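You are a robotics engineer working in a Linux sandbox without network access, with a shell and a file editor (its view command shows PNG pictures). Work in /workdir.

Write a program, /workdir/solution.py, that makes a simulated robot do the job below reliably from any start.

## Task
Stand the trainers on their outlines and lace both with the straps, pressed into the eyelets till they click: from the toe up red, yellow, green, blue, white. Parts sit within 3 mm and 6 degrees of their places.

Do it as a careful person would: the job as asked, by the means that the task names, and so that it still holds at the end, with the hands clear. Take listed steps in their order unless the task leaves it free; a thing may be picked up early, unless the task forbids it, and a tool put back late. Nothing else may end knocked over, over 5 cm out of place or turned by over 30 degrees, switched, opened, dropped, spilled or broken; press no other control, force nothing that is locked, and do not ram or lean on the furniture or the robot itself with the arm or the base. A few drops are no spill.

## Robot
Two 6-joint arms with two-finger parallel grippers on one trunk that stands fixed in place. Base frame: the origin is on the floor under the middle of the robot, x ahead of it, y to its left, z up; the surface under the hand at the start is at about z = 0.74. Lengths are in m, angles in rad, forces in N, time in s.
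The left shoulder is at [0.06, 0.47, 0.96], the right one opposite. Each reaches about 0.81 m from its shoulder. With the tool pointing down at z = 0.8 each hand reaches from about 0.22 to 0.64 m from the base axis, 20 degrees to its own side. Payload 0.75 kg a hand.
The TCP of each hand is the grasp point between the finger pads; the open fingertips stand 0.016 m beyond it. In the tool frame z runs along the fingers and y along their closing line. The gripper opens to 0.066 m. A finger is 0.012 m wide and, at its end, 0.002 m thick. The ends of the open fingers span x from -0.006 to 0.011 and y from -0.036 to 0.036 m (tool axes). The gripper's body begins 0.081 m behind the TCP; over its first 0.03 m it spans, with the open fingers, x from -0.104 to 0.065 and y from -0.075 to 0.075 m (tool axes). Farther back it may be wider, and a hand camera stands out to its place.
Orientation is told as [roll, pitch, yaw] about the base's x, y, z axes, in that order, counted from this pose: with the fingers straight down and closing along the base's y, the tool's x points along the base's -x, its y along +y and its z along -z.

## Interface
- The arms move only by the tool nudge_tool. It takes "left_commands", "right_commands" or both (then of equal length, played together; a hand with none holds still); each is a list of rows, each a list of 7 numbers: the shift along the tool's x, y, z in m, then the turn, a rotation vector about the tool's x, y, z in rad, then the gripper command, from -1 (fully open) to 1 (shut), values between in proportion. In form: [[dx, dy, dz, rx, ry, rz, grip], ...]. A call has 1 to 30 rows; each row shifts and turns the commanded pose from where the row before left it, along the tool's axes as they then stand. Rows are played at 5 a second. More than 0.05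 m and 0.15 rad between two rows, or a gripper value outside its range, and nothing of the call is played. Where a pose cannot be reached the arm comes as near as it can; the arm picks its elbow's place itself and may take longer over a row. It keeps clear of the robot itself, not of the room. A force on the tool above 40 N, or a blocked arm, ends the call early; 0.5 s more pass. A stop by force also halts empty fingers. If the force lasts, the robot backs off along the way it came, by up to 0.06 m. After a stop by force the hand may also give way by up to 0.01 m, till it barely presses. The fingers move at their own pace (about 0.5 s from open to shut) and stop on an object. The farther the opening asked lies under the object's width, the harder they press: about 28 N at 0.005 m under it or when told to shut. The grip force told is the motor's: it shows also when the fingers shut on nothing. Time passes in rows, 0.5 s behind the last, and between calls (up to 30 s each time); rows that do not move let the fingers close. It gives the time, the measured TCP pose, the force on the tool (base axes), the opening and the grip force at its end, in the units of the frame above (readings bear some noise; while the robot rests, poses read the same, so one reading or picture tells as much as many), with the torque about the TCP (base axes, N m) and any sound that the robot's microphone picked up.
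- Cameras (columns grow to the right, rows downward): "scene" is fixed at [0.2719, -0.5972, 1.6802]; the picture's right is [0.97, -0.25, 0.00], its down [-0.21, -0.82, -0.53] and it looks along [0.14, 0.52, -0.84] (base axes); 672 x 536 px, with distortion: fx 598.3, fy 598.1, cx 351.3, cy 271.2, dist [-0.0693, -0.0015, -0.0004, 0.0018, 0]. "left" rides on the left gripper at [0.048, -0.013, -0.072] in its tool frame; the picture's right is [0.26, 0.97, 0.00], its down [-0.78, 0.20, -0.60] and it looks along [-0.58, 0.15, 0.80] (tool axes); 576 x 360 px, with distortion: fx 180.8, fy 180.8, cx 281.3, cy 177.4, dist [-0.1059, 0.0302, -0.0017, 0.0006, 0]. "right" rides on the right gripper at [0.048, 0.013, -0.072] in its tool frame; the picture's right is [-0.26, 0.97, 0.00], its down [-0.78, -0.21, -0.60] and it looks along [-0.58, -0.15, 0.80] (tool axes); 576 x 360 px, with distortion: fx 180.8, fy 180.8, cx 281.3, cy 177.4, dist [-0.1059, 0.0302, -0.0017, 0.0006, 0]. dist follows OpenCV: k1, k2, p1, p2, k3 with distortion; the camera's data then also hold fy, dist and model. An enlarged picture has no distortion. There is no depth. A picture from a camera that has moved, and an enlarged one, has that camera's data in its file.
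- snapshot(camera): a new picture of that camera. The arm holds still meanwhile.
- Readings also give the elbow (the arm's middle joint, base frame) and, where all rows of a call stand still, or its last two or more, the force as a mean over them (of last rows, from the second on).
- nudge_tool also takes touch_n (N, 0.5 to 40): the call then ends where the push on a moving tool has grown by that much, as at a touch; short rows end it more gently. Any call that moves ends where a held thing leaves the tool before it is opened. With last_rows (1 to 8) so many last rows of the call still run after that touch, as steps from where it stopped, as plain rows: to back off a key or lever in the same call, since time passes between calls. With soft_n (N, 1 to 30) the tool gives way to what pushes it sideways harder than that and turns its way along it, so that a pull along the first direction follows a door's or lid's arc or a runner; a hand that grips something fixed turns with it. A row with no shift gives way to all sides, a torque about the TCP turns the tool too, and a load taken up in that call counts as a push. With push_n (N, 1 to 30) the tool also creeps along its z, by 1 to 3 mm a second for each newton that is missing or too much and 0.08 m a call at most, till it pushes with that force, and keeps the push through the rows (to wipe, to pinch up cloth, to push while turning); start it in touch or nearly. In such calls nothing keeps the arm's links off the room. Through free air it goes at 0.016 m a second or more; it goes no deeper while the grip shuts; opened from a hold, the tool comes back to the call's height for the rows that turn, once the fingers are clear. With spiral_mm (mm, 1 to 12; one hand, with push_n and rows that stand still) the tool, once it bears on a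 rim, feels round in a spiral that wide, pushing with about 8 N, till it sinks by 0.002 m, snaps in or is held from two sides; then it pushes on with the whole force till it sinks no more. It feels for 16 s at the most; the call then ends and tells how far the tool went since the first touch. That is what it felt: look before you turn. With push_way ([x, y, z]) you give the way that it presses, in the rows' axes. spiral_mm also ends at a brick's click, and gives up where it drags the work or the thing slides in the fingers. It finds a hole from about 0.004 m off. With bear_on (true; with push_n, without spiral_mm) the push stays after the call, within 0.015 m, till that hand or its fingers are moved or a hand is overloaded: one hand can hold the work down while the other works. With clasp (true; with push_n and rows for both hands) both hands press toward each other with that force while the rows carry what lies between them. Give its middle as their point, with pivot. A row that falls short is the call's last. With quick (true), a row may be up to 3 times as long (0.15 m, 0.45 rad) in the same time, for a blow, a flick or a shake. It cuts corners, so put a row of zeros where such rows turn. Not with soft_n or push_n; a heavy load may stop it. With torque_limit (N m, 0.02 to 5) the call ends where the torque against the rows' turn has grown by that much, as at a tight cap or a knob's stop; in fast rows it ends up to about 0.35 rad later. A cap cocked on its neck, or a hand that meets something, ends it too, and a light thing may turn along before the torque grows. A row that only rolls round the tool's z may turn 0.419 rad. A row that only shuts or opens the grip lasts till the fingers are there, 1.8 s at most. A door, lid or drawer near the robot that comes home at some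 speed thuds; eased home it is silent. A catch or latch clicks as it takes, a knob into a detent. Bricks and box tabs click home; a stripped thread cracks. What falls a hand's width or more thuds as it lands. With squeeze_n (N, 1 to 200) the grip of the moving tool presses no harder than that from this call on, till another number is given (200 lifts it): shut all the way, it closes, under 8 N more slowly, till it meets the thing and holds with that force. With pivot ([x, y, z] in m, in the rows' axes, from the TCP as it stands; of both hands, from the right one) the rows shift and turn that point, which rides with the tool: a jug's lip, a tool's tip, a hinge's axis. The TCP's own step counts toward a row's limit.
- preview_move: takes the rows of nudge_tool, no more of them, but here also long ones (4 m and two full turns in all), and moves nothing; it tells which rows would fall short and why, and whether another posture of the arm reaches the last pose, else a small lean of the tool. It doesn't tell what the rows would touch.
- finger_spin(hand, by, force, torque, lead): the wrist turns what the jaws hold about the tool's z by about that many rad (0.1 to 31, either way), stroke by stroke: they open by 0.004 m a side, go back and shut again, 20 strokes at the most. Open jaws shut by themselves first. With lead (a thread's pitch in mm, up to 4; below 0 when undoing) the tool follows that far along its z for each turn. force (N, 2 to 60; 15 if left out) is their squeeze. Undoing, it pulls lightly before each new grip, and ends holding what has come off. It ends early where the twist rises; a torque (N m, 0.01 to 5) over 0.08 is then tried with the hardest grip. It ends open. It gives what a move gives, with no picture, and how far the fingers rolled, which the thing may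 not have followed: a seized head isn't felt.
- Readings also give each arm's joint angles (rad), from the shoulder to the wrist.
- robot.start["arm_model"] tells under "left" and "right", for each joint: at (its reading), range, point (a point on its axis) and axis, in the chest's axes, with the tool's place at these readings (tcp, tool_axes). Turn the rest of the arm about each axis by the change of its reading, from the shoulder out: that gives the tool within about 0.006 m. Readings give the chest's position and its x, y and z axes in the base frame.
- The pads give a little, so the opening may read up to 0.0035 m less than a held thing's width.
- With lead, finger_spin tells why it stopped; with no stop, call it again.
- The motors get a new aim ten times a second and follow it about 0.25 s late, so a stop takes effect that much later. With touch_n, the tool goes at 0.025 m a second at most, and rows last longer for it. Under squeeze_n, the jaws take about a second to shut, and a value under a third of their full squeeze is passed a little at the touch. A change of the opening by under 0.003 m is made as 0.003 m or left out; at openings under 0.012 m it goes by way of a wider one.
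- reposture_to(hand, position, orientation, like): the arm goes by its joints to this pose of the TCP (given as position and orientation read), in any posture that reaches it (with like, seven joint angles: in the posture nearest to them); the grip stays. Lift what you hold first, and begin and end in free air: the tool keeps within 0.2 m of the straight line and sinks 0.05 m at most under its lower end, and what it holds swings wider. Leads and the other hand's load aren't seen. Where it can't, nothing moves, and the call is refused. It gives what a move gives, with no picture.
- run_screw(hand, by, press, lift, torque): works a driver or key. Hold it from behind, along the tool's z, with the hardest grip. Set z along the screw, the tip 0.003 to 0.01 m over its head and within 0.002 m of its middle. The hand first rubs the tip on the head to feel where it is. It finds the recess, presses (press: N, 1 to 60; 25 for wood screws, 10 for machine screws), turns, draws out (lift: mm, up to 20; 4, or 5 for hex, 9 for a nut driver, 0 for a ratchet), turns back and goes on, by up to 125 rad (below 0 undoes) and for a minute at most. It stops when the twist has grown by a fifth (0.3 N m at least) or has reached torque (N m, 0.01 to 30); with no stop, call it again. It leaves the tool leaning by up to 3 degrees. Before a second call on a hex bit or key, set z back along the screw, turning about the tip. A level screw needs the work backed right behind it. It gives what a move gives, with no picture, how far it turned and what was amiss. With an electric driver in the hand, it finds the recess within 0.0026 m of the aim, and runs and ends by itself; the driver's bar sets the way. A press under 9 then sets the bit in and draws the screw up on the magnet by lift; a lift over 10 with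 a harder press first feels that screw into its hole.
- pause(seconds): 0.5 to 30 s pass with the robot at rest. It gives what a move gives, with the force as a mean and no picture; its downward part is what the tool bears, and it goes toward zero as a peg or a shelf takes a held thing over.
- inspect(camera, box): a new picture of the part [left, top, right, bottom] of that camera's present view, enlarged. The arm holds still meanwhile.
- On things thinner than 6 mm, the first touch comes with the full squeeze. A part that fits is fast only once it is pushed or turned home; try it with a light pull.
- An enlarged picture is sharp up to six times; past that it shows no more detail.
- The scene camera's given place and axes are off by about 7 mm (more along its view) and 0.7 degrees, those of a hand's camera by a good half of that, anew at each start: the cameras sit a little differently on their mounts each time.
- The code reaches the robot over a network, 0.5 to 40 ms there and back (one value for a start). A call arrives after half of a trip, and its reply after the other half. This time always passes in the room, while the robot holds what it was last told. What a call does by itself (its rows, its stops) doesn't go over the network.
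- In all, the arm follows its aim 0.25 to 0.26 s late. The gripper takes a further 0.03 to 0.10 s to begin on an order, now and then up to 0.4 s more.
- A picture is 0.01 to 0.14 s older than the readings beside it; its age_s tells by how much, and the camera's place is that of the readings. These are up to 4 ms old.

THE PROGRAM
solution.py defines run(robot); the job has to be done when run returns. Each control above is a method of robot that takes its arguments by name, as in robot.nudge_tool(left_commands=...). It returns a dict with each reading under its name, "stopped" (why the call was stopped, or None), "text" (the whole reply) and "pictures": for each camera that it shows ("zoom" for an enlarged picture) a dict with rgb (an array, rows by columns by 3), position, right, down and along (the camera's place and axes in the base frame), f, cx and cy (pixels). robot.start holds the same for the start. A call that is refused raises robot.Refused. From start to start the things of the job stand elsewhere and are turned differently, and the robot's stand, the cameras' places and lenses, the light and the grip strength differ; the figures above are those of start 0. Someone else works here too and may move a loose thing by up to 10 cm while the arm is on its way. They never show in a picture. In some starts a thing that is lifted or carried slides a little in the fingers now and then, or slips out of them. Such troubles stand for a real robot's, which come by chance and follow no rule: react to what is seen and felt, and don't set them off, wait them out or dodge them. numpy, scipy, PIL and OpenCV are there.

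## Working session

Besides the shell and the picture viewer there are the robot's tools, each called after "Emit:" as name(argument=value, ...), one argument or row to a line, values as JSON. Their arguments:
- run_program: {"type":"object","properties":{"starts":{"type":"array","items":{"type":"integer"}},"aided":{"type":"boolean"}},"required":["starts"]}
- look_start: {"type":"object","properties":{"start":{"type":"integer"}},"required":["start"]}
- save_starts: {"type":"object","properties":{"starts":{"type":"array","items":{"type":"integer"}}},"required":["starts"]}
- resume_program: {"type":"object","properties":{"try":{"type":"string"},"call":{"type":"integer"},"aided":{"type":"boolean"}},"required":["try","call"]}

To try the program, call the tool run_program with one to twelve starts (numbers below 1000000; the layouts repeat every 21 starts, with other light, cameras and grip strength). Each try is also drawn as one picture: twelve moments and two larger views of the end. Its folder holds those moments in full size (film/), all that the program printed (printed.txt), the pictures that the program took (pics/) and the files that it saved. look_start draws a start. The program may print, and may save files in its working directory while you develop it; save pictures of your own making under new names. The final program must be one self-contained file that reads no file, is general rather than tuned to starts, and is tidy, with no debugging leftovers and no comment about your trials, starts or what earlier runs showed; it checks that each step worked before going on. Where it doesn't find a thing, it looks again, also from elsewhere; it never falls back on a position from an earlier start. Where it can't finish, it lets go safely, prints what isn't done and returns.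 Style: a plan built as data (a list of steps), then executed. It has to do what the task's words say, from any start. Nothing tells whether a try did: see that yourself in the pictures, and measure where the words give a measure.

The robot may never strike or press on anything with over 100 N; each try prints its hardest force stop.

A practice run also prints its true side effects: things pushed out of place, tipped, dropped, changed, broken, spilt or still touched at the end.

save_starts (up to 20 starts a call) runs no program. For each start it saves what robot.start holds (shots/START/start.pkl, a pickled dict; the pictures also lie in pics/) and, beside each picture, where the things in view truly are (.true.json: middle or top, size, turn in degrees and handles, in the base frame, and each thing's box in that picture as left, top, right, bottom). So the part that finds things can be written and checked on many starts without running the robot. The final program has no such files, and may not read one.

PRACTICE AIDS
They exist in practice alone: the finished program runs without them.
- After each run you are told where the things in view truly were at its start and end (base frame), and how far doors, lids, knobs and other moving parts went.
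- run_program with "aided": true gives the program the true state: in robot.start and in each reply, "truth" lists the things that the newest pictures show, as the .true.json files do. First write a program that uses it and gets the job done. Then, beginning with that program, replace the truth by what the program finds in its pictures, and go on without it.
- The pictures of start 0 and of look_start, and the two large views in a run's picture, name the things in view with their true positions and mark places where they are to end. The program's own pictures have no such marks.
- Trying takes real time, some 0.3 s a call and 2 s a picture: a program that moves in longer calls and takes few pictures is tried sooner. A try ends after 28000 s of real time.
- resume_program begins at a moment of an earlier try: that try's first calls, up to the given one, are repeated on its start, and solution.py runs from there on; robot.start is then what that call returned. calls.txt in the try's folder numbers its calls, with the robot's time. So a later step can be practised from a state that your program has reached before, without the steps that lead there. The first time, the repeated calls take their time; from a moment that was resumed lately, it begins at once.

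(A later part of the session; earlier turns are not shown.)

```bash
cd /workdir; cat src/60_spotting.py src/70_trainer.py src/75_grasps.py
```

```text
# --------------------------------------------------------- the table's top

RESTS = np.array([flat(0, 0, TABLE + BLOCK_HALF[1], yaw) @ pose(rot(X * 90 * DEG))
                  for yaw in np.arange(0, 360, 8) * DEG]
                 + [flat(0, 0, RACK, yaw) for yaw in np.arange(0, 180, 7.5) * DEG])


def square(size):
    return np.ones((int(size) | 1,) * 2, np.uint8)


def is_lying(strap):
    return abs(strap[..., 2, 1]) > 0.7


def colour_at(picture, uv):
    levels = {colour: sample(picture.layer(colour), uv[None])[0, 0] for colour in COLOURS}
    levels["white"] = 0.2
    return max(levels, key=levels.get)


def spot_straps(picture, colour, near, radius):
    """For each thin thing of this colour near a point: a score and the likeliest poses at rest."""
    scale = picture.f / max(picture.local(near)[2], 0.05)
    ridges = cv2.morphologyEx(picture.layer(colour), cv2.MORPH_TOPHAT, square(0.022 * scale))
    ridges *= picture.hidden == 0
    faint = 0.07 if colour == "white" else 0.2
    heat = blur(cv2.morphologyEx(np.minimum(ridges / faint, 2), cv2.MORPH_OPEN, square(3.5 * MM * scale)),
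                3 * MM * scale)
    peaks = np.argwhere((heat == cv2.dilate(heat, square(0.014 * scale))) & (heat > 0.5))[:, ::-1]
    peaks = peaks[np.linalg.norm((picture.on_level(peaks, TABLE) - near)[:, :2], axis=1) < radius]
    ridges = blur(ridges, 0.4 * MM * scale)
    middles = np.array([lump.mean(0) for lump in STRAPS[colour].lumps])
    middles = np.array([carry(rest, middles) for rest in RESTS]) + Z * (colour == "white") * 2 * MM
    blocks = middles[:, 0]
    nudges = lattice([-4 * MM] * 2, [4 * MM] * 2, 1.2 * MM) * scale
    weights = np.ones(middles.shape[:2])
    weights[np.ix_(~is_lying(RESTS), [2, 7])] = 0
    found = []
    for peak in peaks:
        if colour_at(picture, peak) != colour:
            continue
        places = picture.on_level(np.tile(peak, (len(RESTS), 1)), blocks[:, 2])
        inside = picture.project(middles + (places - blocks)[:, None])
        along = unit(inside[:, [1]] - inside[:, [6]]) * 8 * MM * scale
        across = along[..., ::-1] * [1, -1]
        band = inside[:, [4, 9]]
        beside = np.hstack([band + across, band - across, inside[:, [1]] + along, inside[:, [6]] - along])
        on, off = (sample(ridges, uv.reshape(1, -1, 2) + nudges[:, None]).reshape(len(nudges), *uv.shape[:2])
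                   for uv in (inside, beside))
        full = 0.55 * ridges[peak[1], peak[0]] + 0.1 * faint
        on, off = np.minimum(on / full, 1), np.minimum(off / full, 1)
        scores = (on * weights).sum(2) / weights.sum(1) - 0.7 * off.mean(2) - 0.3 * off.max(2)
        best = np.argsort(-scores.max(0))[:4]
        places = picture.on_level(peak + nudges[scores.argmax(0)[best]], blocks[best, 2])
        found.append((scores.max(), [shift(p - blocks[k]) @ RESTS[k] for p, k in zip(places, best)]))
    found.sort(key=lambda entry: -entry[0])
    return [(score, poses) for k, (score, poses) in enumerate(found)
            if score > 0.3 and all(gap(poses[0], other[0]) > 0.03 for _, other in found[:k])]


def fit_resting(picture, colour, guess, reach=2.5 * MM):
    doubt = spread([5, 6, 5], [1.5, 8, 1.5]) if is_lying(guess) else spread([5, 5, 6], [2, 4, 8])
    return Fit(picture, STRAPS[colour], colour, guess, doubt, reach)


class Ground:
    """How high things may stand, judged by where the scene camera sees bare table or wood."""

    LOW, HIGH, SPACING = np.array([0.0, -0.7]), np.array([1.0, 0.8]), 5 * MM

    def __init__(self, picture, board):
        self.picture = picture
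        r, g, b = cv2.split(np.log(blur(picture.rgb.astype(np.float32), 2) + 10))
        tones = np.dstack([g, r - b, g - (r + b) / 2])
        smooth = picture.hidden == 0
        for layer in (r, g, b):
            smooth &= np.hypot(*np.gradient(layer)) < 0.009
        count, patch = cv2.connectedComponents(
            cv2.morphologyEx(smooth.astype(np.uint8), cv2.MORPH_OPEN, square(5)), connectivity=4)
        area = np.bincount(patch.ravel())
        tone = np.array([np.bincount(patch.ravel(), layer.ravel()) / area for layer in cv2.split(tones)]).T
        uv = picture.project(carry(board, lattice([-0.3, -0.2, -0.012], [-0.2, 0.2, -0.012], 0.01)))
        column, row = uv[picture.shows(uv)].astype(int).T
        table = tone[1 + np.bincount(patch[row, column], minlength=count)[1:].argmax()]
        alike = (area > 1500) & (abs(tone - table - [-0.3, 0, 0]) < [0.42, 0.04, 0.02]).all(1)
        alike[0] = False
        wood = cv2.inRange(tones, table + [-0.7, 0.22, 0.005], table + [0.5, 0.82, 0.115]) // 255
        wood = cv2.morphologyEx(wood, cv2.MORPH_OPEN, square(9))
        self.table = cv2.dilate(alike[patch].astype(np.uint8), square(7))
        self.bare = cv2.morphologyEx(self.table | wood, cv2.MORPH_CLOSE, square(31))
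        x, y = np.meshgrid(*(np.arange(a, b, self.SPACING) for a, b in zip(self.LOW, self.HIGH)))
        cells = np.dstack([x, y, np.full_like(x, TABLE)])
        heights = np.full(x.shape, 0.15, np.float32)
        for height in np.arange(0.142, 0.01, -0.01):
            heights[self.sees(self.bare, cells + Z * height)] = height
        heights = cv2.morphologyEx(heights, cv2.MORPH_OPEN, square(3))
        heights[self.sees(wood, cells + Z * (RACK - TABLE))] = RACK - TABLE + 0.016
        heights[self.sees(self.table, cells)] = 0
        self.heights = blur(cv2.dilate(heights, square(3)), 0.8)

    def height(self, points):
        return sample(self.heights, ((points[:, :2] - self.LOW) / self.SPACING)[None])[0]

    def sees(self, mask, points):
        uv = self.picture.project(points).astype(np.float32)
        return cv2.remap(mask, uv[..., 0], uv[..., 1], cv2.INTER_NEAREST) > 0

    def surrounds(self, point):
        """The share of bare ground in a ring round a point."""
        return self.sees(self.bare, (point + np.vstack([circle(24) * 0.025, circle(24) * 0.045]))[None]).mean()
# ---------------------------------------------------------------- trainers

class Trainer:
    """One trainer, its outline, and the arm on its side, in whose eyes both are known."""

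    def __init__(self, cell, arm):
        self.cell, self.arm = cell, arm
        self.name = "right trainer" if arm.side > 0 else "left trainer"
        self.eyelets, self.outline = Eyelets(arm.side > 0), Outline(arm.side > 0)
        self.middle = self.eyelets.points.mean(0)
        self.pose = self.place = self.place_in_scene = self.outline_fits = self.grasp = None
        self.seats = {colour: flat(*pair.mean(0) + Z * SEAT_HEIGHT, 90 * DEG)
                      for colour, pair in zip(COLOURS, self.eyelets.pairs)}
        self.laced = []

    def find_outline(self):
        """Measure the outline from several sides, which also calibrates the arm."""
        guess, fits = self.cell.board @ shift(Y * self.arm.side * OUTLINES_APART / 2), []
        in_scene, inward = guess, -self.arm.side * DEG
        for reach in (0.012, 0.004):
            in_scene = Fit(self.cell.scene, self.outline, "paint", in_scene,
                           spread([8, 8, 0.1], [0.1, 0.1, 3]), reach, 0.05).pose
        for tilt, azimuth, distance, roll in ((25, 40, 0.25, 70), (35, 35, 0.27, 0), (30, 10, 0.33, -40),
                                              (45, 0, 0.3, 0), (40, 20, 0.33, 30), (50, 10, 0.27, -20)):
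            if not self.arm.view(guess[:3, 3], tilt * DEG, azimuth * inward, distance, roll * inward, 24 * DEG):
                continue
            picture = self.arm.look(carry(guess, self.outline.points), 0.025)
            fit = Fit(picture, self.outline, "paint", guess, spread(20, 4), 0.03, 0.05)
            fit = Fit(picture, self.outline, "paint", fit.pose, spread(20, 4), 0.008, 0.05)
            if fit.support > 0.75 and fit.count > 80:
                fits.append(fit)
                guess = learn_offsets(self.arm, fits, [])
            if len(fits) == 4:
                break
        if len(fits) < 2:
            raise Failed(f"the outline of the {self.name} was not seen")
        self.place, self.place_in_scene, self.outline_fits = guess, in_scene, fits

    def fit(self, picture, guess, doubt):
        """Fit the eyelets that the straps laced so far leave in view."""
        for colour in self.laced:
            picture.hide(STRAPS[colour], guess @ self.seats[colour])
        return fit_eyelets(picture, self.eyelets, guess, doubt)

    def track(self, guess, doubt=spread(5, 3)):
        """The trainer's pose by its eyelets, if it is still about where it was."""
        fit = self.fit(self.arm.look(carry(guess, self.eyelets.points), 0.016), guess, doubt)
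        return fit if fit.support > 0.7 - 0.03 * len(self.laced) and fit.count > 100 - 16 * len(self.laced) else None

    def find(self):
        """Find the trainer afresh: where it last was, else by the scene camera, else by looking round."""
        def beside(x, y):
            return shift(Z * (TABLE - BOARD)) @ self.place @ shift([x, self.arm.side * y, 0])

        def hints():
            yield self.pose
            for afresh in (False, True):
                yield spot_eyelets(self.cell.survey(afresh), self.eyelets,
                                   carry(beside(0, 0.14), self.middle), 0.19)
            for x, y in ((0, 0.14), (-0.12, 0.14), (0, 0), (0, 0.26), (-0.12, 0.26)):
                yield beside(x, y)

        for hint in hints():
            if hint is None:
                continue
            near = carry(hint, self.middle)
            if not self.arm.view(near, 35 * DEG, np.clip(yaw_of(hint), -40 * DEG, 40 * DEG), 0.19):
                continue
            for radius in (0.075, 0.15):
                guess = find_eyelets(self.arm.look(near, radius), self.eyelets, near, radius + 0.04)
                if guess is None or self.arm.side * between(self.place, guess)[1] < -0.06:
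                    continue
                fit = self.track(guess, spread(10, 8))
                if fit:
                    self.pose = fit.pose
                    return fit
        raise Failed(f"the {self.name} was not found")

    @property
    def to_scene(self):
        """What turns a pose as this arm knows it into one as the scene camera sees it."""
        return self.place_in_scene @ inverse(self.place)

    def is_home(self):
        """Whether it stands flat between its pegs, which leave it under 2 mm of play."""
        off = between(self.place, self.pose)
        return (np.hypot(*off[:2]) < 8 * MM and abs(off[2]) < 4 * MM
                and np.hypot(*off[3:5]) < 1.7 * DEG and abs(off[5]) < 3 * DEG)

    def take(self):
        """Pinch the nearer eyelet flap over the trainer's middle; False if it had moved."""
        arm = self.arm
        grasps = [frame(downward(tilt * DEG, 0), Y, [0.014, arm.side * 0.0297, 0.096]) for tilt in (30, 20, 10, 40)]
        self.grasp = min(grasps, key=lambda grasp: sum(
            arm.strain(shift(Z * height) @ where @ grasp) for where in (self.pose, self.place) for height in (0, 0.06)))
        arm.set_opening(0.027)
        for back, go in ((0.04, arm.travel), (0.026, arm.move), (0.016, arm.move)):
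            go(self.pose @ self.grasp @ shift(-Z * back))
            fit = self.track(self.pose)
            if not fit:
                return False
            self.pose = fit.pose
            if back < 0.03 and np.hypot(*between(self.pose @ self.grasp, arm.tip)[:2]) < 2 * MM:
                break
        arm.move(self.pose @ self.grasp @ shift(Z * MM), stride=0.004, learn=False)
        arm.work_fingers(0)
        fit = self.track(self.pose)
        if not fit or not 0.0145 < arm.opening < 0.024:
            return False
        self.pose = fit.pose
        off = between(self.pose @ self.grasp, arm.tip)
        return abs(off[0]) < 6 * MM and off[2] > -4 * MM

    def carry_to(self, where, stride=0.012, **options):
        """Move the held trainer to a pose and see how it sits then; False if it has slipped."""
        arm = self.arm
        held = inverse(arm.tip) @ self.pose
        arm.move(where @ inverse(held), stride=stride, **options)
        fit = self.track(arm.tip @ held, spread(5, 5)) if arm.opening > 0.012 else None
        if fit:
            self.pose = fit.pose
        return fit is not None

    def set_down(self):
        """Lift the held trainer over the pegs and lower it between them; False if it slipped."""
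        over = 0.052
        level = flat(*self.pose[:2, 3], BOARD + over, yaw_of(self.pose))
        if not (self.carry_to(shift(Z * 0.02) @ self.pose, 0.006) and self.carry_to(level)
                and self.carry_to(shift(Z * over) @ self.place, 0.02)):
            return False
        for x, y in ((-0.5, 0), (-0.5, 3), (-0.5, -3), (-3.5, 0), (2.5, 0)):
            aim = self.place @ shift([x * MM, y * MM, 0])
            for height in (0.044, 0.038, 0.033, 0.028):
                if not self.carry_to(shift(Z * height) @ aim, 0.004):
                    return False
                off = between(aim, self.pose)
                if np.hypot(*off[:2]) < 1.3 * MM and abs(off[5]) < 0.4 * DEG:
                    break
            if not self.carry_to(shift(-Z * 0.006) @ aim, 0.005, learn=False):
                return False
            if between(self.place, self.pose)[2] < 6 * MM:
                return True
            if not self.carry_to(shift(Z * over) @ self.place, 0.008):
                return False
        return False

    def let_go(self):
        arm = self.arm
        arm.rest()
        arm.work_fingers(0.027)
        arm.move(arm.tip @ shift(-Z * 0.035), stride=0.012, learn=False)

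    def stand(self):
        """Stand the trainer on its outline."""
        self.find_outline()
        fit = self.find()
        self.place = learn_offsets(self.arm, self.outline_fits, [fit])
        self.pose = self.arm.tip @ self.arm.mount @ inverse(fit.picture.pose) @ fit.pose
        for _ in range(6):
            if self.is_home():
                return
            lag = self.arm.lag.copy()
            if self.take():
                self.set_down()
            self.arm.lag = lag
            self.let_go()
            self.arm.set_opening(FULL_OPENING)
            self.find()
        raise Failed(f"the {self.name} is not on its outline")


# ------------------------------------------------------------------ grasps

class Grasp:
    """Where the tip goes in a strap's axes, and where it sits once the fingers have shut.

    A grasp that laces can carry the strap straight into the eyelets; with any
    other the strap is first laid where such a grasp is possible.
    """

    def __init__(self, held, width, laces=False, cost=0.0, askew=(0, 0)):
        self.held, self.width, self.laces, self.cost = held, width, laces, cost
        yaw, roll = askew
        self.tip = shift(BLOCK) @ pose(rot(Y * yaw)) @ shift(-BLOCK) @ held @ pose(rot(X * roll))


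def by_the_ends(slant, flip):
    """Pinch the block's ends just above the band, slanted from over the strap toward its side."""
    low = 4.95 * abs(np.cos(slant)) - 4.07
    tip = frame([0, -np.sin(slant), -np.cos(slant)], flip * X, [0, low * MM, 0])
    back, across = np.mgrid[0:12:25j, 0:1:41j].reshape(2, -1)
    pad = np.c_[(9.9 + 0.538 * back) * across - 4.95 - 0.339 * back, 0 * back, -back]
    _, y, z = carry(tip, pad * MM).T / MM
    band = 6.6 + 1.7 * np.sqrt(np.maximum(1 - (y / 3.23) ** 2, 0))
    return shift(Z * MM * ((band - z)[abs(y) < 3.23].max() + 0.2)) @ tip


def across_the_block(down, closing, lean):
    """Pinch two long faces of the block, leaning along the strap."""
    depth = 4.07 - 4.95 * abs(np.sin(lean)) if down[1] else 1.5
    return frame(down * np.cos(lean) + X * np.sin(lean), closing,
                 BLOCK + MM * (down * depth + X * 2.5 * np.sin(lean)))


def all_grasps():
    length, width, height = 2 * BLOCK_HALF
    grasps = [Grasp(by_the_ends(slant * DEG, flip), length, True, cost) for slant, flip, cost in (
        (54, 1, 0), (50, 1, 0.01), (60, 1, 0.02), (46, 1, 0.03), (66, 1, 0.1), (54, -1, 0.15), (46, -1, 0.2))]
    for flip in (1, -1):
        plain = [(by_the_ends(slant * DEG, flip), length, 0.0008 * abs(slant - 75))
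                 for slant in (0, 25, 44, 54, 66, 78, 90, 102, 114, 124, 134)]
        for lean in (0, -15, 15, -28, 28, -38, 38, -46, 46):
            plain += [(across_the_block(-Y, flip * Z, lean * DEG), height, 0.0008 * abs(lean)),
                      (across_the_block(-Z, flip * Y, lean * DEG), width, 0.0008 * abs(lean))]
        grasps += [Grasp(held, size, False, 0.3 + cost + (abs(yaw) + 1.5 * abs(roll)) / 100,
                         (yaw * DEG, roll * DEG))
                   for held, size, cost in plain for yaw in (0, -15, 15) for roll in (0, -10, 10)]
    return grasps


GRASPS = all_grasps()
HALF_TURN = pose(rot(Z * np.pi))
REACHING = np.vstack([HAND] + [finger_solid(0.026, back).points[[4, 5, 6, 7, 12, 13, 14, 15]]
                               for back in (0.035, 0.05, 0.065, 0.08)])
```

```bash
cd /workdir; cat src/80_strap.py src/90_main.py
```

```text
# ------------------------------------------------------------------ straps

class Strap:
    """One strap on its way from the table into its trainer's eyelets."""

    def __init__(self, trainer, colour):
        self.trainer, self.colour, self.arm, self.cell = trainer, colour, trainer.arm, trainer.cell
        self.name = f"{colour} strap of the {trainer.name}"
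        self.solid, self.row = STRAPS[colour], COLOURS.index(colour)
        self.pose = self.held = None
        self.eyelets_seen = False

    @property
    def seat(self):
        """The strap's pose once it has clicked in."""
        return self.trainer.pose @ self.trainer.seats[self.colour]

    # Finding it

    def is_fair_game(self, strap):
        """Whether a place is on this arm's side and off the board."""
        x, y, _ = between(self.trainer.place, strap)[:3] * [1, self.arm.side, 1]
        return y > -0.18 and x < 0.24 and not (abs(x) < 0.17 and y < 0.06)

    def scene_hints(self, afresh):
        """Where the scene camera suggests such a strap, the likeliest first."""
        scene, hints = self.cell.survey(afresh), []
        near = carry(self.trainer.place_in_scene, [-0.05, self.arm.side * 0.17, 0])
        for score, guesses in spot_straps(scene, self.colour, near, 0.45):
            strap = inverse(self.trainer.to_scene) @ guesses[0]
            if self.is_fair_game(strap) and len(hints) < 10:
                score += max(fit_resting(scene, self.colour, guess).support for guess in guesses[:3])
                score += 0.2 * self.cell.ground.surrounds(guesses[0][:3, 3])
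                outward = self.arm.side * between(self.trainer.place, strap)[1]
                hints.append((score + 3 * min(outward, 0.04), strap[:3, 3]))
        return [place for _, place in sorted(hints, key=lambda hint: -hint[0])]

    def seek_near(self, place, radii):
        """Look down on a place; True if the strap is there."""
        away = place - self.arm.shoulder
        if not self.arm.view(place, 10 * DEG, np.arctan2(away[1], away[0]), 0.2, lead=10 * DEG):
            return False
        for radius in radii:
            picture = self.arm.look(place, radius)
            for _, guesses in spot_straps(picture, self.colour, place, radius + 0.04)[:4]:
                if not self.is_fair_game(guesses[0]):
                    continue
                fit = max((fit_resting(picture, self.colour, guess) for guess in guesses),
                          key=lambda fit: fit.support)
                if fit.support > 0.4 and radius > 0.06:
                    picture = self.arm.look(carry(fit.pose, self.solid.points))
                    fit = fit_resting(picture, self.colour, fit.pose)
                if fit.support > 0.6 and fit.count > 60:
                    self.pose = fit.pose
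                    return True
        return False

    def find(self):
        """Find the strap: where it last was, else by the scene camera, else by looking round."""
        if self.pose is not None and self.seek_near(np.r_[self.pose[:2, 3], TABLE], (0.05, 0.14)):
            return
        for afresh in (False, True) if self.pose is None else (True,):
            for place in self.scene_hints(afresh)[:3 if afresh else 1]:
                if self.seek_near(place, (0.05, 0.14)):
                    return
        for x, y in ((0.12, 0.18), (0.08, 0.35), (-0.07, 0.33), (-0.07, 0.17), (-0.24, 0.33),
                     (-0.24, 0.15), (-0.25, -0.03)):
            if self.seek_near(carry(self.trainer.place, [x, self.arm.side * y, 0]), (0.13,)):
                return
        raise Failed(f"the {self.name} was not found")

    def track(self):
        """Measure the resting strap again from close by; False if it is no longer there."""
        picture = self.arm.look(carry(self.pose, self.solid.points), 0.012)
        block = carry(self.pose, BLOCK)
        moved = picture.project(block) + slide(picture, self.solid, self.colour, self.pose, 0.009)[0]
        guess = shift(picture.on_level([moved], block[2])[0] - block) @ self.pose
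        fit = fit_resting(picture, self.colour, guess)
        if fit.support < 0.5:
            return False
        self.pose = fit.pose
        return True

    # Taking it

    def trouble(self, tip):
        """How badly the hand would sit at a pose: near the arm's limits, or deep in what may stand there."""
        if tip[2, 2] > -np.cos(57 * DEG):
            return np.inf
        strain = self.arm.strain(tip) + self.arm.strain(tip @ shift(-Z * 0.045))
        if strain == np.inf:
            return strain
        points = carry(self.trainer.to_scene @ tip, REACHING)
        room = points[:, 2] - TABLE - self.cell.ground.height(points)
        return 0.15 * strain + 10 * np.maximum(0.008 - room, 0).sum()

    def lacing_strain(self, held):
        return sum(self.arm.strain(shift(Z * height) @ self.seat @ held) for height in (0, 0.03))

    def lacing_grasps(self):
        """The grasps that can set this strap into its eyelets, each with its cost."""
        costs = {grasp: grasp.cost + 0.3 * self.lacing_strain(grasp.held) for grasp in GRASPS if grasp.laces}
        return {grasp: cost for grasp, cost in costs.items() if cost < np.inf}

    def cheapest_free(self, options):
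        """Of options (cost, tip, ...), the cheapest at which the arm keeps clear of the robot itself."""
        blocked = []
        for option in sorted((option for option in options if option[0] < np.inf), key=lambda option: option[0]):
            tip = option[1]
            if len(blocked) < 40 and not any(gap(tip, other) < 0.02 and angle(tip, other) < 0.25 for other in blocked):
                if self.arm.is_free(tip @ shift(-Z * 0.045), shift(-Z * 0.003) @ tip):
                    return option
                blocked.append(tip)
        raise Failed(f"the {self.name} is out of reach")

    def choose_grasp(self, tried):
        """The best grasp; the strap's pose is turned end for end if that suits it."""
        costs = {grasp: grasp.cost for grasp in GRASPS if not grasp.laces} | self.lacing_grasps()
        _, _, self.pose, grasp = self.cheapest_free(
            (cost + 0.15 * tried.count(grasp) + self.trouble(strap @ grasp.tip), strap @ grasp.tip, strap, grasp)
            for strap in (self.pose, self.pose @ HALF_TURN) for grasp, cost in costs.items())
        return grasp

    def check_hold(self, doubt=spread([0.5, 1, 1], [4, 1.5, 1.5]), also=()):
        """See how the strap sits in the fingers; the picture, or None if it has gone."""
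        arm = self.arm
        if arm.opening < 0.005:
            return None
        guess = arm.tip @ inverse(self.held)
        picture = arm.look(np.vstack([carry(guess, self.solid.points), *also]), 0.008)
        fit = Fit(picture, self.solid, self.colour, guess, doubt, 2 * MM)
        if fit.support < 0.6:
            again = Fit(picture, self.solid, self.colour, guess, 4 * doubt, 7 * MM)
            fit = max(fit, again, key=lambda fit: fit.support)
        self.pose = fit.pose if fit.support > 0.4 else guess
        self.held = inverse(self.pose) @ arm.tip
        picture.hide(self.solid, self.pose)
        return picture

    def take(self, grasp):
        """Close in on the strap, pinch it and lift it; False if that did not work."""
        arm = self.arm
        arm.set_opening(grasp.width + 0.01)
        for back, go in ((0.045, arm.travel), (0.024, arm.move), (0.013, arm.move), (0.009, arm.move)):
            target = self.pose @ grasp.tip @ shift(-Z * back)
            if not arm.reaches(target):
                return False
            go(target)
            if not self.track():
                return False
            if back < 0.02 and np.hypot(*between(self.pose @ grasp.tip, arm.tip)[:2]) < 1.6 * MM:
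                break
        target = shift(-Z * MM) @ self.pose @ grasp.tip @ shift(Z * 0.5 * MM)
        arm.follow(arm.line(target, 0.004), rest=1, learn=False)
        arm.work_fingers(0)
        if not -3 * MM < arm.opening - grasp.width < 1.5 * MM:
            return False
        self.held = grasp.held
        arm.follow(arm.line(shift(Z * 0.03) @ arm.tip, 0.008), rest=1, learn=False)
        return self.check_hold(spread([1, 2, 2], [8, 3, 3])) is not None

    def is_fit_to_lace(self):
        """Whether the strap is held squarely, by its block's ends, with the eyelets to come in view."""
        slant = np.arctan2(-self.held[1, 2], -self.held[2, 2])
        return (38 * DEG < slant < 69 * DEG and abs(self.held[0, 1]) > np.cos(10 * DEG)
                and self.lacing_strain(self.held) < np.inf)

    def open_fingers(self, pushing=0.0):
        self.arm.rest(pushing)
        self.arm.work_fingers(min(max(self.arm.opening, 0.012) + 0.009, FULL_OPENING))

    def back_off(self):
        self.arm.follow(self.arm.line(self.arm.tip @ shift(-Z * 0.025), 0.008), rest=1, learn=False)

    def places_aside(self):
        """Ways to leave the held strap on bare table: on its side, or on its pins so that it keels over."""
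        grasps = self.lacing_grasps()
        for x, y in lattice([-0.28, 0.03], [-0.02, 0.24], 0.036):
            place = carry(self.trainer.place, [x, self.arm.side * y, 0]) * [1, 1, 0]
            around = carry(self.trainer.to_scene, place + np.vstack([circle(12) * r for r in (0.015, 0.03, 0.045)]))
            clutter = 30 * self.cell.ground.height(around).mean()
            for yaw in np.arange(0, 360, 20) * DEG if clutter < 0.5 else ():
                lying = flat(*place, yaw) @ RESTS[0]
                cost = clutter + 0.1 * np.hypot(x + 0.1, y - 0.13) + min(
                    cost + self.trouble(end @ grasp.tip)
                    for grasp, cost in grasps.items() for end in (lying, lying @ HALF_TURN))
                for roll, toll in ((90, 0), (55, 0.3), (30, 0.4)) if cost < np.inf else ():
                    strap = flat(*place, yaw) @ pose(rot(X * roll * DEG))
                    strap[2, 3] = TABLE - carry(strap, self.solid.points)[:, 2].min()
                    for end in (strap, strap @ HALF_TURN):
                        yield cost + toll + self.trouble(end @ self.held), end @ self.held, end

    def put_aside(self):
        """Leave the held strap where it can be taken for lacing; whether its pose is still known."""
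        arm = self.arm
        _, _, strap = self.cheapest_free(self.places_aside())
        arm.travel(shift(Z * 0.02) @ strap @ self.held)
        if self.check_hold() is None:
            return False
        arm.follow(arm.line(shift(-Z * MM) @ strap @ self.held, 0.005), rest=1, learn=False)
        self.pose = arm.tip @ inverse(self.held)
        self.pose[2, 3] = strap[2, 3]
        self.open_fingers()
        self.back_off()
        return abs(strap[2, 1]) > 0.95

    # Lacing it

    def measure(self):
        """See the held strap and the eyelets together; its shift and turn from its seat, or None."""
        trainer = self.trainer
        picture = self.check_hold(also=carry(trainer.pose, trainer.eyelets.pairs[self.row:self.row + 3]))
        if picture is None:
            return None
        fit = trainer.fit(picture, trainer.pose, spread(4, 0.7))
        if fit.support > 0.55 and fit.count > 20:
            trainer.pose = fit.pose
            self.eyelets_seen = True
        return between(self.seat, self.pose)

    def lead_to(self, before, above, go=None, **options):
        """Move the held strap to a place before and above its seat, in millimetres, and measure."""
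        (go or self.arm.move)(self.seat @ shift(MM * np.array([0, before, above])) @ self.held, **options)
        return self.measure()

    def has_clicked(self):
        return self.arm.sounds[-1:] == ["snap"]

    def press(self):
        """Push the threaded strap straight down, harder and harder, till it clicks."""
        arm = self.arm
        aim, leads = arm.aim, arm.leads_for(-Z, arm.joints)
        for force in range(4, 33, 4):
            if self.has_clicked() or arm.play([aim + force * leads] * 2)["stopped"]:
                break

    def line_up(self):
        """Bring the pins to just over the eyelets; False if the strap has gone or sits badly."""
        for before, above in ((4, 17), (0, 12), (0, 11), (0, 10.5), (0, 10)):
            off = self.lead_to(before, above, stride=0.004)
            if off is None or not self.is_fit_to_lace():
                return False
            if np.hypot(*off[:2]) < 1.3 * MM and abs(off[5]) < 1.5 * DEG:
                break
        return True

    def thread(self):
        """Lower the pins into the eyelets, press, and let go if the strap has clicked in."""
        arm = self.arm
        arm.sounds.clear()
        self.eyelets_seen = False
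        if self.lead_to(12, 26, arm.travel) is None:
            return False
        for _ in range(4):
            if not (self.line_up() and self.eyelets_seen):
                return False
            off = self.lead_to(0, -1.5, stride=0.003, learn=False)
            if off is None:
                return False
            threaded = np.hypot(*off[:2]) < 2.6 * MM and off[2] < 4 * MM and abs(off[3]) < 8 * DEG
            for _ in range(3 if threaded or self.has_clicked() else 0):
                self.press()
                if not self.has_clicked():
                    break
                self.open_fingers(pushing=4)
                if self.has_clicked():
                    self.back_off()
                    return True
                arm.work_fingers(0)
            arm.rest()
            arm.move(shift(Z * 0.016) @ arm.tip, stride=0.005, learn=False)
        return False

    def is_seated(self):
        """Look whether the strap sits in its eyelets."""
        picture = self.arm.look(carry(self.seat, self.solid.points), 0.015)
        fit = Fit(picture, SEATED[self.colour], self.colour, self.seat, spread(4, 6), 3 * MM)
        off = between(self.seat, fit.pose)
        return fit.support > 0.25 and np.linalg.norm(off[:3]) < 6 * MM and np.linalg.norm(off[3:]) < 14 * DEG

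    def lace(self):
        """Take the strap, set it into its eyelets and press it home."""
        arm, tried, known = self.arm, [], False
        for _ in range(10):
            if not known:
                self.find()
            grasp = self.choose_grasp(tried)
            tried.append(grasp)
            known = False
            if not self.take(grasp):
                self.open_fingers()
                self.back_off()
            elif grasp.laces and self.is_fit_to_lace() and self.thread():
                if not (self.has_clicked() and self.is_seated()):
                    raise Failed(f"the {self.name} has not stayed in")
                self.trainer.laced.append(self.colour)
                return
            elif arm.opening > 0.005:
                known = self.put_aside()
        raise Failed(f"the {self.name} is not laced")


# ----------------------------------------------------------------- the job

class Cell:
    """The robot and what it knows of the table."""

    def __init__(self, robot):
        self.robot = robot
        self.arms = {name: Arm(robot, name) for name in ("left", "right")}
        self.trainers = {"left": Trainer(self, self.arms["right"]),
                         "right": Trainer(self, self.arms["left"])}
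        self.scene = self.board = self.ground = None

    def park(self, arms=None):
        moves = [(arm, arm.way_to(arm.parked)) for arm in arms or self.arms.values()
                 if gap(arm.tip, arm.parked) > 0.05]
        if moves:
            together(*moves)

    def survey(self, afresh=True):
        if afresh or self.scene is None:
            self.park()
            self.scene = survey(self.robot)
            if self.board is None:
                self.board = spot_board(self.scene)
            self.ground = Ground(self.scene, self.board)
        return self.scene

    def get_ready(self):
        """Learn where the hands' cameras sit, and find the board."""
        for arm in self.arms.values():
            arm.set_opening(FULL_OPENING)
        for y in (0.3, 0.15, 0.36, 0.22):
            unknown = [arm for arm in self.arms.values() if not arm.calibrated]
            if unknown:
                together(*[(arm, arm.way_to(frame(-Z, Y, [0.25, arm.side * y, 0.95]))) for arm in unknown])
            for arm in unknown:
                arm.calibrated = find_fingers(arm)
        self.survey()
```

```bash
cd /workdir; cat dev/e6.py dev/tracer.py dev/hooks.py dev/ed.py; for f in tmp/sum.sh tmp/log.sh tmp/calls.py tmp/mont.py; do echo "## $f"; cat $f; done
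```

```text
import sys,os,copy,ctypes; sys.path.insert(0,'/workdir/dev'); ctypes.CDLL('libc.so.6').mallopt(-3,1<<20)
from hooks import *; from tracer import *
S=load(); instrument_straps(S,*instrument(S))
S.Picture.__getstate__=lambda p:dict(p.__dict__,layers={})
def attach(c,robot):
    c.robot=robot
    for a in c.arms.values(): a.robot=robot
def checkpoint(c,k):
    robot=c.robot; r=robot.pause(seconds=0.5)
    attach(c,None); pickle.dump((c,k),open(f'ck{k:02d}_call{robot.k}_t{r["t"]:.2f}.pkl','wb')); attach(c,robot)
    print('== checkpoint',k,'call',robot.k,'t',r['t'],flush=True)
def steps(c):
    out=[c.get_ready]
    for t in c.trainers.values(): out.append(lambda t=t:(t.stand(),c.park()))
    out.append(c.survey)
    for colour in S.COLOURS:
        for t in c.trainers.values():
            def lace(t=t,colour=colour):
                c.park([a for a in c.arms.values() if a is not t.arm]); S.Strap(t,colour).lace()
            out.append(lace)
    return out
def run(robot,upto=99):
    resumed=robot.start['t']>0
    if resumed:
        fs=sorted(glob.glob('/workdir/runs/*/ck*_t*.pkl'),key=lambda f:(round(abs(float(f.split('_t')[-1][:-4])-robot.start['t']),2),f))
        print('resuming from',fs[0],robot.start['t']); c,k=pickle.load(open(fs[0],'rb')); attach(c,Rec(robot)); c.robot.k=int(fs[0].split('call')[1].split('_')[0])
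    else: c,k=S.Cell(Rec(robot)),0
    for i,f in enumerate(steps(c)[:upto]):
        if i<k: continue
        try: f()
        except S.Failed as e:
            print('STEP FAILED',i,e)
            if i<3: break
            for a in c.arms.values():
                if a.opening<.02: a.rest(); a.work_fingers(.03)
        checkpoint(c,i+1)
    c.survey(); import resource; u=resource.getrusage(0); print('RSS MB',u.ru_maxrss//1024,'cpu',u.ru_utime); print('\n'*2500)
"""wrap the program's functions to log and draw what they do"""
from hooks import *
def instrument(S,save=True):
    T=[0.0]
    def wrap(owner,name,after):
        f=getattr(owner,name)
        def g(*a,**k):
            try: r=f(*a,**k)
            except S.Failed as e: print(f'{T[0]:.0f}s',name,'FAILED',e); raise
            m=after(r,*a,**k)
            if m: print(f'{T[0]:.0f}s',name,m,flush=True)
            return r
        setattr(owner,name,g)
    def note(r,a,reply):
        T[0]=reply['t']
        if reply.get('stopped') or reply.get('heard'): return f"{a.name} {reply.get('heard','')} {(reply['stopped'] or '')[:90]} F {a.force}"
    wrap(S.Arm,'note',note)
    LOG=[]
    def fol(r,a,path,*x,**k):
        LOG.append((a.name,np.array(path),a.aim.copy(),a.joints.copy(),a.lag.copy(),x,k,a.opening)); 
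        if save and len(LOG)%10==0: pickle.dump(LOG,open('moves.pkl','wb'))
    wrap(S.Arm,'follow',fol)
    def ov(p,items,name):
        if save: overlay(S,p,items,f'{T[0]:03.0f}s_{name}')
    wrap(S,'find_fingers',lambda r,a:f'{a.name} {r} {(a.mount[:3,3]*1e3).round(1)}')
    def sv(r,robot):
        if save: N[0]+=1; cv2.imwrite(f'o{N[0]:03d}_scene.jpg',r.rgb[...,::-1]); pickle.dump(dict(rgb=r.rgb,f=r.f,cx=r.centre[0],cy=r.centre[1],pose=r.pose,hidden=r.hidden),open(f'scene{N[0]:03d}.pkl','wb'))
    wrap(S,'survey',sv)
    wrap(S,'spot_board',lambda r,p:'None' if r is None else f'{r[:2,3]} {np.degrees(S.yaw_of(r)):.1f}')
    wrap(S,'fit_eyelets',lambda r,p,e,*a,**k:ov(p,[(e,r.pose)],f'eye{r.support*100:.0f}_{r.count}'))
    def lo(r,a,O,Tt):
        if not Tt: ov(O[-1].picture,[(S.Outline(a.side>0),O[-1].pose)],'outline')
        else: return f'{np.degrees(a.offsets).round(1)} {r[:3,3]} {np.degrees(S.yaw_of(r)):.1f} n={len(O)}'
    wrap(S,'learn_offsets',lo)
    wrap(S.Trainer,'find',lambda r,t:six(S,t.place,t.pose))
    wrap(S.Trainer,'take',lambda r,t:f'{r} w{t.arm.opening} {t.arm.reply[t.arm.name+"_finger_force"]}N '+six(S,t.pose@t.grasp,t.arm.tip))
    wrap(S.Trainer,'carry_to',lambda r,t,w,*a,**k:f'{r} z{(w[2,3]-t.place[2,3])*1e3:.0f} '+six(S,w,t.pose)+' grip '+six(S,t.pose@t.grasp,t.arm.tip))
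    return wrap,ov

def gname(S,g):
    z=g.held[:3,2]; y=g.held[:3,1]
    kind='ends' if abs(y[0])>.9 else 'hgt' if abs(y[2])>.9 else 'wid'
    return f"{'L' if g.laces else 'S'}-{kind} slant{np.degrees(np.arctan2(-z[1],-z[2])):.0f} lean{np.degrees(np.arcsin(z[0])):.0f} flip{np.sign(y.sum()):.0f} askew{np.degrees(S.angle(g.held,g.tip)):.0f}"
def where(S,p): return f'{p[:3,3].round(3)} yaw{np.degrees(S.yaw_of(p)):.0f} up{p[:3,2].round(2)}'
def instrument_straps(S,wrap,ov):
    last={}
    init=S.Fit.__init__
    def finit(f,picture,shape,stuff,*a,**k):
        init(f,picture,shape,stuff,*a,**k)
        if stuff in S.COLOURS:
            if last.get('fit') is None or last['fit'].picture is not picture or f.support>=last['fit'].support: last['fit']=f
    S.Fit.__init__=finit
    def show(s,name):
        f=last.pop('fit',None)
        if f is None: return 'nofit'
        h=f.picture.hidden; f.picture.hidden=0*h
        ov(f.picture,[(s.solid,f.pose)],f'{s.colour}_{name}{f.support*100:.0f}'); f.picture.hidden=h
        return f'sup {f.support:.2f}/{f.count}'
    wrap(S.Strap,'scene_hints',lambda r,s,a:(last.clear(),f'{s.name} {[list(p[:2].round(3)) for p in r[:4]]}'.replace('np.float64',''))[1])
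    wrap(S.Strap,'seek_near',lambda r,s,p,rad:f'{r} {show(s,"seek")} '+(where(S,s.pose) if r else ''))
    wrap(S.Strap,'choose_grasp',lambda r,s,t:(last.__setitem__('g',r),f'{gname(S,r)} trouble {s.trouble(s.pose@r.tip):.2f}')[1])
    wrap(S.Strap,'track',lambda r,s:f'{r} {show(s,"track")} '+six(S,s.pose@last["g"].tip,s.arm.tip))
    def hold(r,s,*a,**k):
        last['h']=f'{r is not None} w{s.arm.opening*1e3:.1f} {show(s,"hold")} '+six(S,S.inverse(last["g"].held),S.inverse(s.held))
        if 'also' not in k: return last['h']
    wrap(S.Strap,'check_hold',hold)
    wrap(S.Arm,'is_free',lambda r,a,t,*x:None if r else f'False {where(S,t)}')
    wrap(S.Strap,'take',lambda r,s,g:f'{r} w{s.arm.opening*1e3:.1f}')
    wrap(S.Strap,'put_aside',lambda r,s:f'{r} {where(S,s.pose)}')
    wrap(S.Strap,'measure',lambda r,s:'None' if r is None else f'{(r[:3]*1e3).round(1)} {np.degrees(r[3:]).round(1)} shoe '+six(S,s.trainer.place,s.trainer.pose)+' hold '+last['h'])
    for n in ('thread','press'): wrap(S.Strap,n,lambda r,s:f'{r} '+six(S,s.seat,s.arm.tip@S.inverse(s.held))+f' F{s.arm.force}')
    def seated(r,s):
        f=last.get('fit'); return f'{r} '+six(S,s.seat,f.pose)+' '+show(s,'seated')
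    wrap(S.Strap,'is_seated',seated)
"""development hooks: save pictures with overlays, log moves"""
import sys,glob,types,pickle,time,cv2,numpy as np
np.set_printoptions(precision=4,suppress=True,linewidth=200)
def load(upto='99'):
    m=types.ModuleType('S'); sys.modules['S']=m
    src=''.join(open(f).read() for f in sorted(glob.glob('/workdir/src/*.py')) if f.split('/')[-1][:2]<=upto)
    exec(compile(src,'/workdir/tmp/built.py','exec'),m.__dict__)
    try: open('/workdir/tmp/built.py','w').write(src)
    except OSError: pass
    return m
N=[0]
def overlay(S,pic,items,name,save=True):
    im=pic.rgb[...,::-1].copy()
    for shape,where in items:
        P,n=shape.outline(pic,where)
        uv=pic.project(S.carry(where,P))
        for u in uv[pic.shows(uv)]: cv2.circle(im,tuple((u*8).astype(int)),5,(255,0,255),-1,cv2.LINE_AA,3)
    N[0]+=1
    if save: cv2.imwrite(f'o{N[0]:03d}_{name}.jpg',im,[1,90])
    return im
def six(S,a,b):
    d=S.between(a,b); return f'{(d[:3]*1e3).round(1)} {np.degrees(d[3:]).round(1)}'
def truthT(S,t,flip=1):
    R=S.rot(S.Z*np.radians(t['yaw']))@(S.rot(S.X*flip*np.pi/2) if t['tilt']>45 else np.eye(3))
    return S.pose(R,np.array(t['centre'])-R@[0,0,.0032])
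class Rec:
    """records every call; optionally replays the first n calls of an earlier record"""
    def __init__(s,robot,replay=None,n=0):
        s.robot=robot; s.out=open('rec.pkl','wb'); s.k=0; s.n=n; s.Refused=getattr(robot,'Refused',Exception)
        s.old=read_rec(replay) if replay else None
        s.start=unpack(s.old[0][2]) if replay else robot.start
        s.put('start',{},s.start)
    def put(s,name,kw,r):
        if 'pictures' in r: r=dict(r,pictures={c:dict(p,rgb=cv2.imencode('.png',p['rgb'],[cv2.IMWRITE_PNG_COMPRESSION,1])[1]) for c,p in r['pictures'].items()})
        pickle.dump((name,kw,r),s.out); s.out.flush()
    def __getattr__(s,name):
        def call(**kw):
            s.k+=1
            if s.k<=s.n:
                assert s.old[s.k][0]==name,(s.k,name,s.old[s.k][0]); pickle.dump(s.old[s.k],s.out); return unpack(s.old[s.k][2])
            r=getattr(s.robot,name)(**kw); s.put(name,kw,r); return r
        return call
def unpack(r):
    return dict(r,pictures={c:dict(p,rgb=cv2.imdecode(p['rgb'],1)) for c,p in r['pictures'].items()}) if 'pictures' in r else r
def read_rec(path):
    out=[]; f=open(path if path.endswith('.pkl') else f'/workdir/runs/{path}/rec.pkl','rb')
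    while True:
        try: out.append(pickle.load(f))
        except (EOFError,pickle.UnpicklingError): return out
def plot(series,size=(260,200),title=''):
    """series: list of (x,y,bgr)"""
    im=np.full((size[1],size[0],3),255,np.uint8); xs=np.concatenate([s[0] for s in series]); ys=np.concatenate([s[1] for s in series])
    fx=lambda x:(10+(np.array(x)-xs.min())/(np.ptp(xs)+1e-9)*(size[0]-20)).astype(int); fy=lambda y:(size[1]-15-(np.array(y)-ys.min())/(np.ptp(ys)+1e-9)*(size[1]-35)).astype(int)
    cv2.line(im,(int(fx(0)),0),(int(fx(0)),999),(200,)*3); cv2.line(im,(0,int(fy(0))),(999,int(fy(0))),(200,)*3)
    for x,y,c in series:
        for u,v in zip(fx(x),fy(y)): cv2.circle(im,(int(u),int(v)),2,c,-1)
    cv2.putText(im,f'{title} y {ys.min():.1f}..{ys.max():.1f}',(2,11),0,.38,(0,0,0)); cv2.putText(im,f'x {xs.min():.1f}..{xs.max():.1f}',(2,size[1]-3),0,.38,(0,0,0)); cv2.rectangle(im,(0,0),(size[0]-1,size[1]-1),(0,0,0))
    return im
sys.path.insert(0,'/workdir/tmp')
from mont import mont
def sub(p,*pairs):
    p='/workdir/'+p; s=open(p).read()
    for a,b in pairs:
        assert s.count(a)==1,(p,a,s.count(a)); s=s.replace(a,b)
    open(p,'w').write(s)
def cut(p,a,b,new):
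    p='/workdir/'+p; s=open(p).read(); i=s.index(a); j=s.index(b,i) if b else len(s); open(p,'w').write(s[:i]+new+s[j:])
## tmp/sum.sh
#!/bin/bash
for r in "$@"; do echo "## $r"; grep -v '^$' /workdir/runs/$r/printed.txt | grep -E 'FAILED|False|stopped|None$|thud|RSS|Error|resuming' | grep -v 'press None\|find_fingers' | sed 's/  */ /g; s/\[ /[/g; s/ \]/]/g; s/the force on the tool passed its limit at 40 N (the readings/40N/' | cut -c1-130; done
## tmp/log.sh
#!/bin/bash
# log.sh run from to : lines between checkpoints
grep -v '^$' /workdir/runs/$1/printed.txt | sed -n "/checkpoint $2 /,/checkpoint $3 /p" | sed 's/  */ /g; s/\[ /[/g; s/ \]/]/g; s/the force on the tool passed its limit at 40 N (the readings/40N/' | cut -c1-${4:-200}
## tmp/calls.py
import sys; sys.path.insert(0,'/workdir/dev')
from hooks import *
R=read_rec(sys.argv[1]); t0,t1=float(sys.argv[2]),float(sys.argv[3]); full=len(sys.argv)>4
for i,(n,k,r) in enumerate(R):
    if n!='inspect' and t0<=r.get('t',-1)<=t1:
        a='left' if 'left_commands' in k else 'right'; rows=np.array(k.get(a+'_commands',[[0]*7]))
        print(i,r['t'],a,len(rows),(rows[:,:3].sum(0)*1e3).round(1),'g%.2f'%rows[-1,6],r[a+'_position'],'w',r[a+'_gripper_width'],r[a+'_finger_force'],'F',r[a+'_contact_force'],r.get('heard',''),r['stopped'] or '',r[a+'_joint angles'] if full else '')
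        if full: print('    ',[l[:300] for l in r['text'].split('\n') if not l.startswith(('left_','right_','t:','chest'))])
## tmp/mont.py
import sys,cv2,numpy as np
def mont(files,out,cols=2,scale=1.0):
    ims=[cv2.imread(f) if isinstance(f,str) else f for f in files]
    ims=[cv2.resize(i,None,fx=scale,fy=scale,interpolation=cv2.INTER_AREA if scale<1 else cv2.INTER_CUBIC) for i in ims]
    h=max(i.shape[0] for i in ims);w=max(i.shape[1] for i in ims)
    rows=(len(ims)+cols-1)//cols
    M=np.zeros((rows*h,cols*w,3),np.uint8)
    for k,i in enumerate(ims):
        M[k//cols*h:k//cols*h+i.shape[0],k%cols*w:k%cols*w+i.shape[1]]=i
    cv2.imwrite(out,M)
if __name__=='__main__':
    mont(sys.argv[4:],sys.argv[1],int(sys.argv[2]),float(sys.argv[3]))
```

```bash
cd /workdir; tmp/sum.sh 021_start34 | head -60; grep checkpoint runs/021_start34/printed.txt; ls runs/021_start34/film | head -20
```

```text
## 021_start34
127s take False w0.0
143s take False w0.0
360s note right stopped in row 2 (right hand): the force on the tool passed its limit at 40 N (the reading F [-2.6 -5.3 0.5]
364s thread False [-1. 7.9 12.5] [-13.5 1.3 -1.] F[14. 18.1 -9.9]
382s put_aside False [0.486 -0.237 0.745] yaw-100 up[-0.81 0.14 0.57]
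416s thread False [-0.9 0.1 14.4] [-1. -0.1 -1.] F[13.9 14.8 -5.9]
451s thread False [-0.5 0.7 10.] [1.4 0.3 -1.1] F[-2.4 0.7 -6.8]
490s thread False [0.2 0.9 9.5] [-0.1 0. -0.2] F[2.7 6.3 -7.9]
528s thread False [0.6 0.3 12.5] [0.2 -0.2 0.4] F[0.6 -0.5 5.7]
539s note right stopped in row 27 (right hand): the force on the tool passed its limit at 40 N (the readin F [4.1 0.3 -1.]
540s note right stopped in row 3 (right hand): the force on the tool passed its limit at 49 N (the reading F [2.7 0.8 -0.1]
542s note right stopped in row 3 (right hand): the force on the tool passed its limit at 40 N (the reading F [2.8 1.1 1.4]
542s put_aside FAILED a move was stopped: stopped in row 3 (right hand): 40N are from after the stop); the commanded pose is now t
STEP FAILED 6 a move was stopped: stopped in row 3 (right hand): 40N are from after the stop); the commanded pose is now the measu
589s note left stopped in row 1 (left hand): 40N F [-0.4 -2.8 -1.7]
611s note left stopped in row 2 (left hand): 40N F [-9.5 12.6 -0.2]
669s thread False [-1.1 -0.2 11.2] [-3.1 1.7 -0.7] F[6.2 7.7 7.1]
687s put_aside False [0.483 -0.241 0.745] yaw-100 up[-0.81 0.15 0.57]
715s thread False [0.4 0. 12.4] [-4.7 0.1 0.] F[-12.6 -11.5 3.1]
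733s put_aside False [0.484 -0.241 0.745] yaw-100 up[-0.8 0.15 0.57]
765s thread False [-0.1 -0.7 13.] [-0.7 -0. -0.6] F[-1.2 1.4 -8.1]
802s thread False [0.3 0.8 11.4] [-2.3 0.4 0.6] F[-2.2 0. -6.5]
822s put_aside False [0.486 -0.239 0.745] yaw-100 up[-0.81 0.14 0.57]
851s thread False [0.1 0. 12.9] [0.7 0. -0.5] F[-4.2 -2.8 4.5]
889s thread False [-1.1 -0.4 12.2] [-1.6 0.4 -0.2] F[1.8 3.8 4.5]
936s thread False [0.2 0.1 8.9] [0.2 0. 0.3] F[13. 15.3 -4.2]
968s note right stopped in row 1 (right hand): the force on the tool passed its limit at 40 N (the reading F [1.6 -0.2 -0.5]
968s take False w18.9
1004s thread False [-0.2 -0.7 11.5] [-0. -0.1 -0.2] F[0.2 -1.1 -7.4]
1050s thread False [-1. 0.6 11.8] [-2.6 0.3 1.] F[-13.1 -12.9 3.2]
1070s put_aside False [0.484 -0.238 0.745] yaw-100 up[-0.8 0.14 0.58]
STEP FAILED 8 the green strap of the left trainer is not laced
1096s take False w0.0
1206s thread False [-0.5 -0.4 10.8] [-0.2 0. -0.4] F[12.9 14.9 -5.]
1245s thread False [-0.5 0.4 11.1] [-0.4 0.2 -0.1] F[2.8 1.1 3.7]
1284s thread False [-0.5 -0.7 11.7] [-0.5 0. 0.] F[-14.2 -12.2 1.]
1303s put_aside False [0.486 -0.238 0.745] yaw-100 up[-0.81 0.14 0.57]
1333s thread False [0.5 -0.2 13.8] [0.1 -0.1 -0.3] F[-7.5 -6.1 5.2]
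1372s thread False [0.2 0.1 9.8] [-0.2 0.4 -0.1] F[11.3 12.9 -5.3]
1385s note right stopped in row 30 (right hand): the held thing left the tool; the commanded pose is now th F [-1.5 -1.7 -1.5]
1385s check_hold False w0.0 nofit [0.4 -1.4 -1.3] [2.2 -0.1 -2.]
1385s put_aside False [0.587 -0.107 0.871] yaw89 up[-0.01 0. 1.]
1390s seek_near False nofit 
1457s thread False [-0.8 0.8 10.8] [0.1 -0.7 0.2] F[-11.5 -14.6 3.7]
1502s thread False [-0.6 0.8 10.3] [-1.4 0.5 -0.8] F[-7.2 -5.4 4.6]
1536s thread False [-1.1 0.4 9.9] [0.7 0.7 -0.5] F[-12.3 -11.1 4.]
1581s thread False [-0.3 -0.8 13.] [0.1 -0. -0.2] F[-7. -5.1 2.9]
STEP FAILED 10 the blue strap of the left trainer is not laced
1669s seek_near False sup 0.13/17 
1697s track False sup 0.45/75 [0.3 1.1 -13.4] [-0.6 0.2 -0.2]
1697s take False w18.7
1703s seek_near False sup 0.52/82 
1723s seek_near False sup 0.37/18 
1782s thread False [1.1 0.3 12.] [-0.4 -0.4 -0.1] F[-13.5 -13.5 2.2]
1816s thread False [0.1 0.3 11.7] [0.3 -0.2 0.2] F[-14.5 -13.8 2.8]
1849s thread False [0. 0.4 10.2] [0.1 0.1 0.3] F[-14.8 -13.8 2.2]
1860s note right stopped in row 25 (right hand): the held thing left the tool; the commanded pose is now th F [6. 2.9 -7.3]
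1860s check_hold False w0.0 nofit [-0. -0.2 -1.3] [0. -0.4 -0.1]
1860s put_aside False [0.602 -0.107 0.88] yaw89 up[-0.01 -0. 1.]
== checkpoint 1 call 17 t 12.8
== checkpoint 2 call 65 t 59.6
== checkpoint 3 call 113 t 107.4
== checkpoint 4 call 124 t 111.0
== checkpoint 5 call 209 t 206.5
== checkpoint 6 call 259 t 287.0
== checkpoint 7 call 450 t 544.5
== checkpoint 8 call 535 t 639.2
== checkpoint 9 call 823 t 1070.7
== checkpoint 10 call 900 t 1177.7
== checkpoint 11 call 1180 t 1602.6
== checkpoint 12 call 1218 t 1656.3
== checkpoint 13 call 1495 t 2003.8
== checkpoint 14 call 1544 t 2067.3
00_0s.png
01_53s.png
02_101s.png
03_195s.png
04_307s.png
05_484s.png
06_700s.png
07_864s.png
08_1071s.png
09_1401s.png
10_1725s.png
11_2075s.png
```

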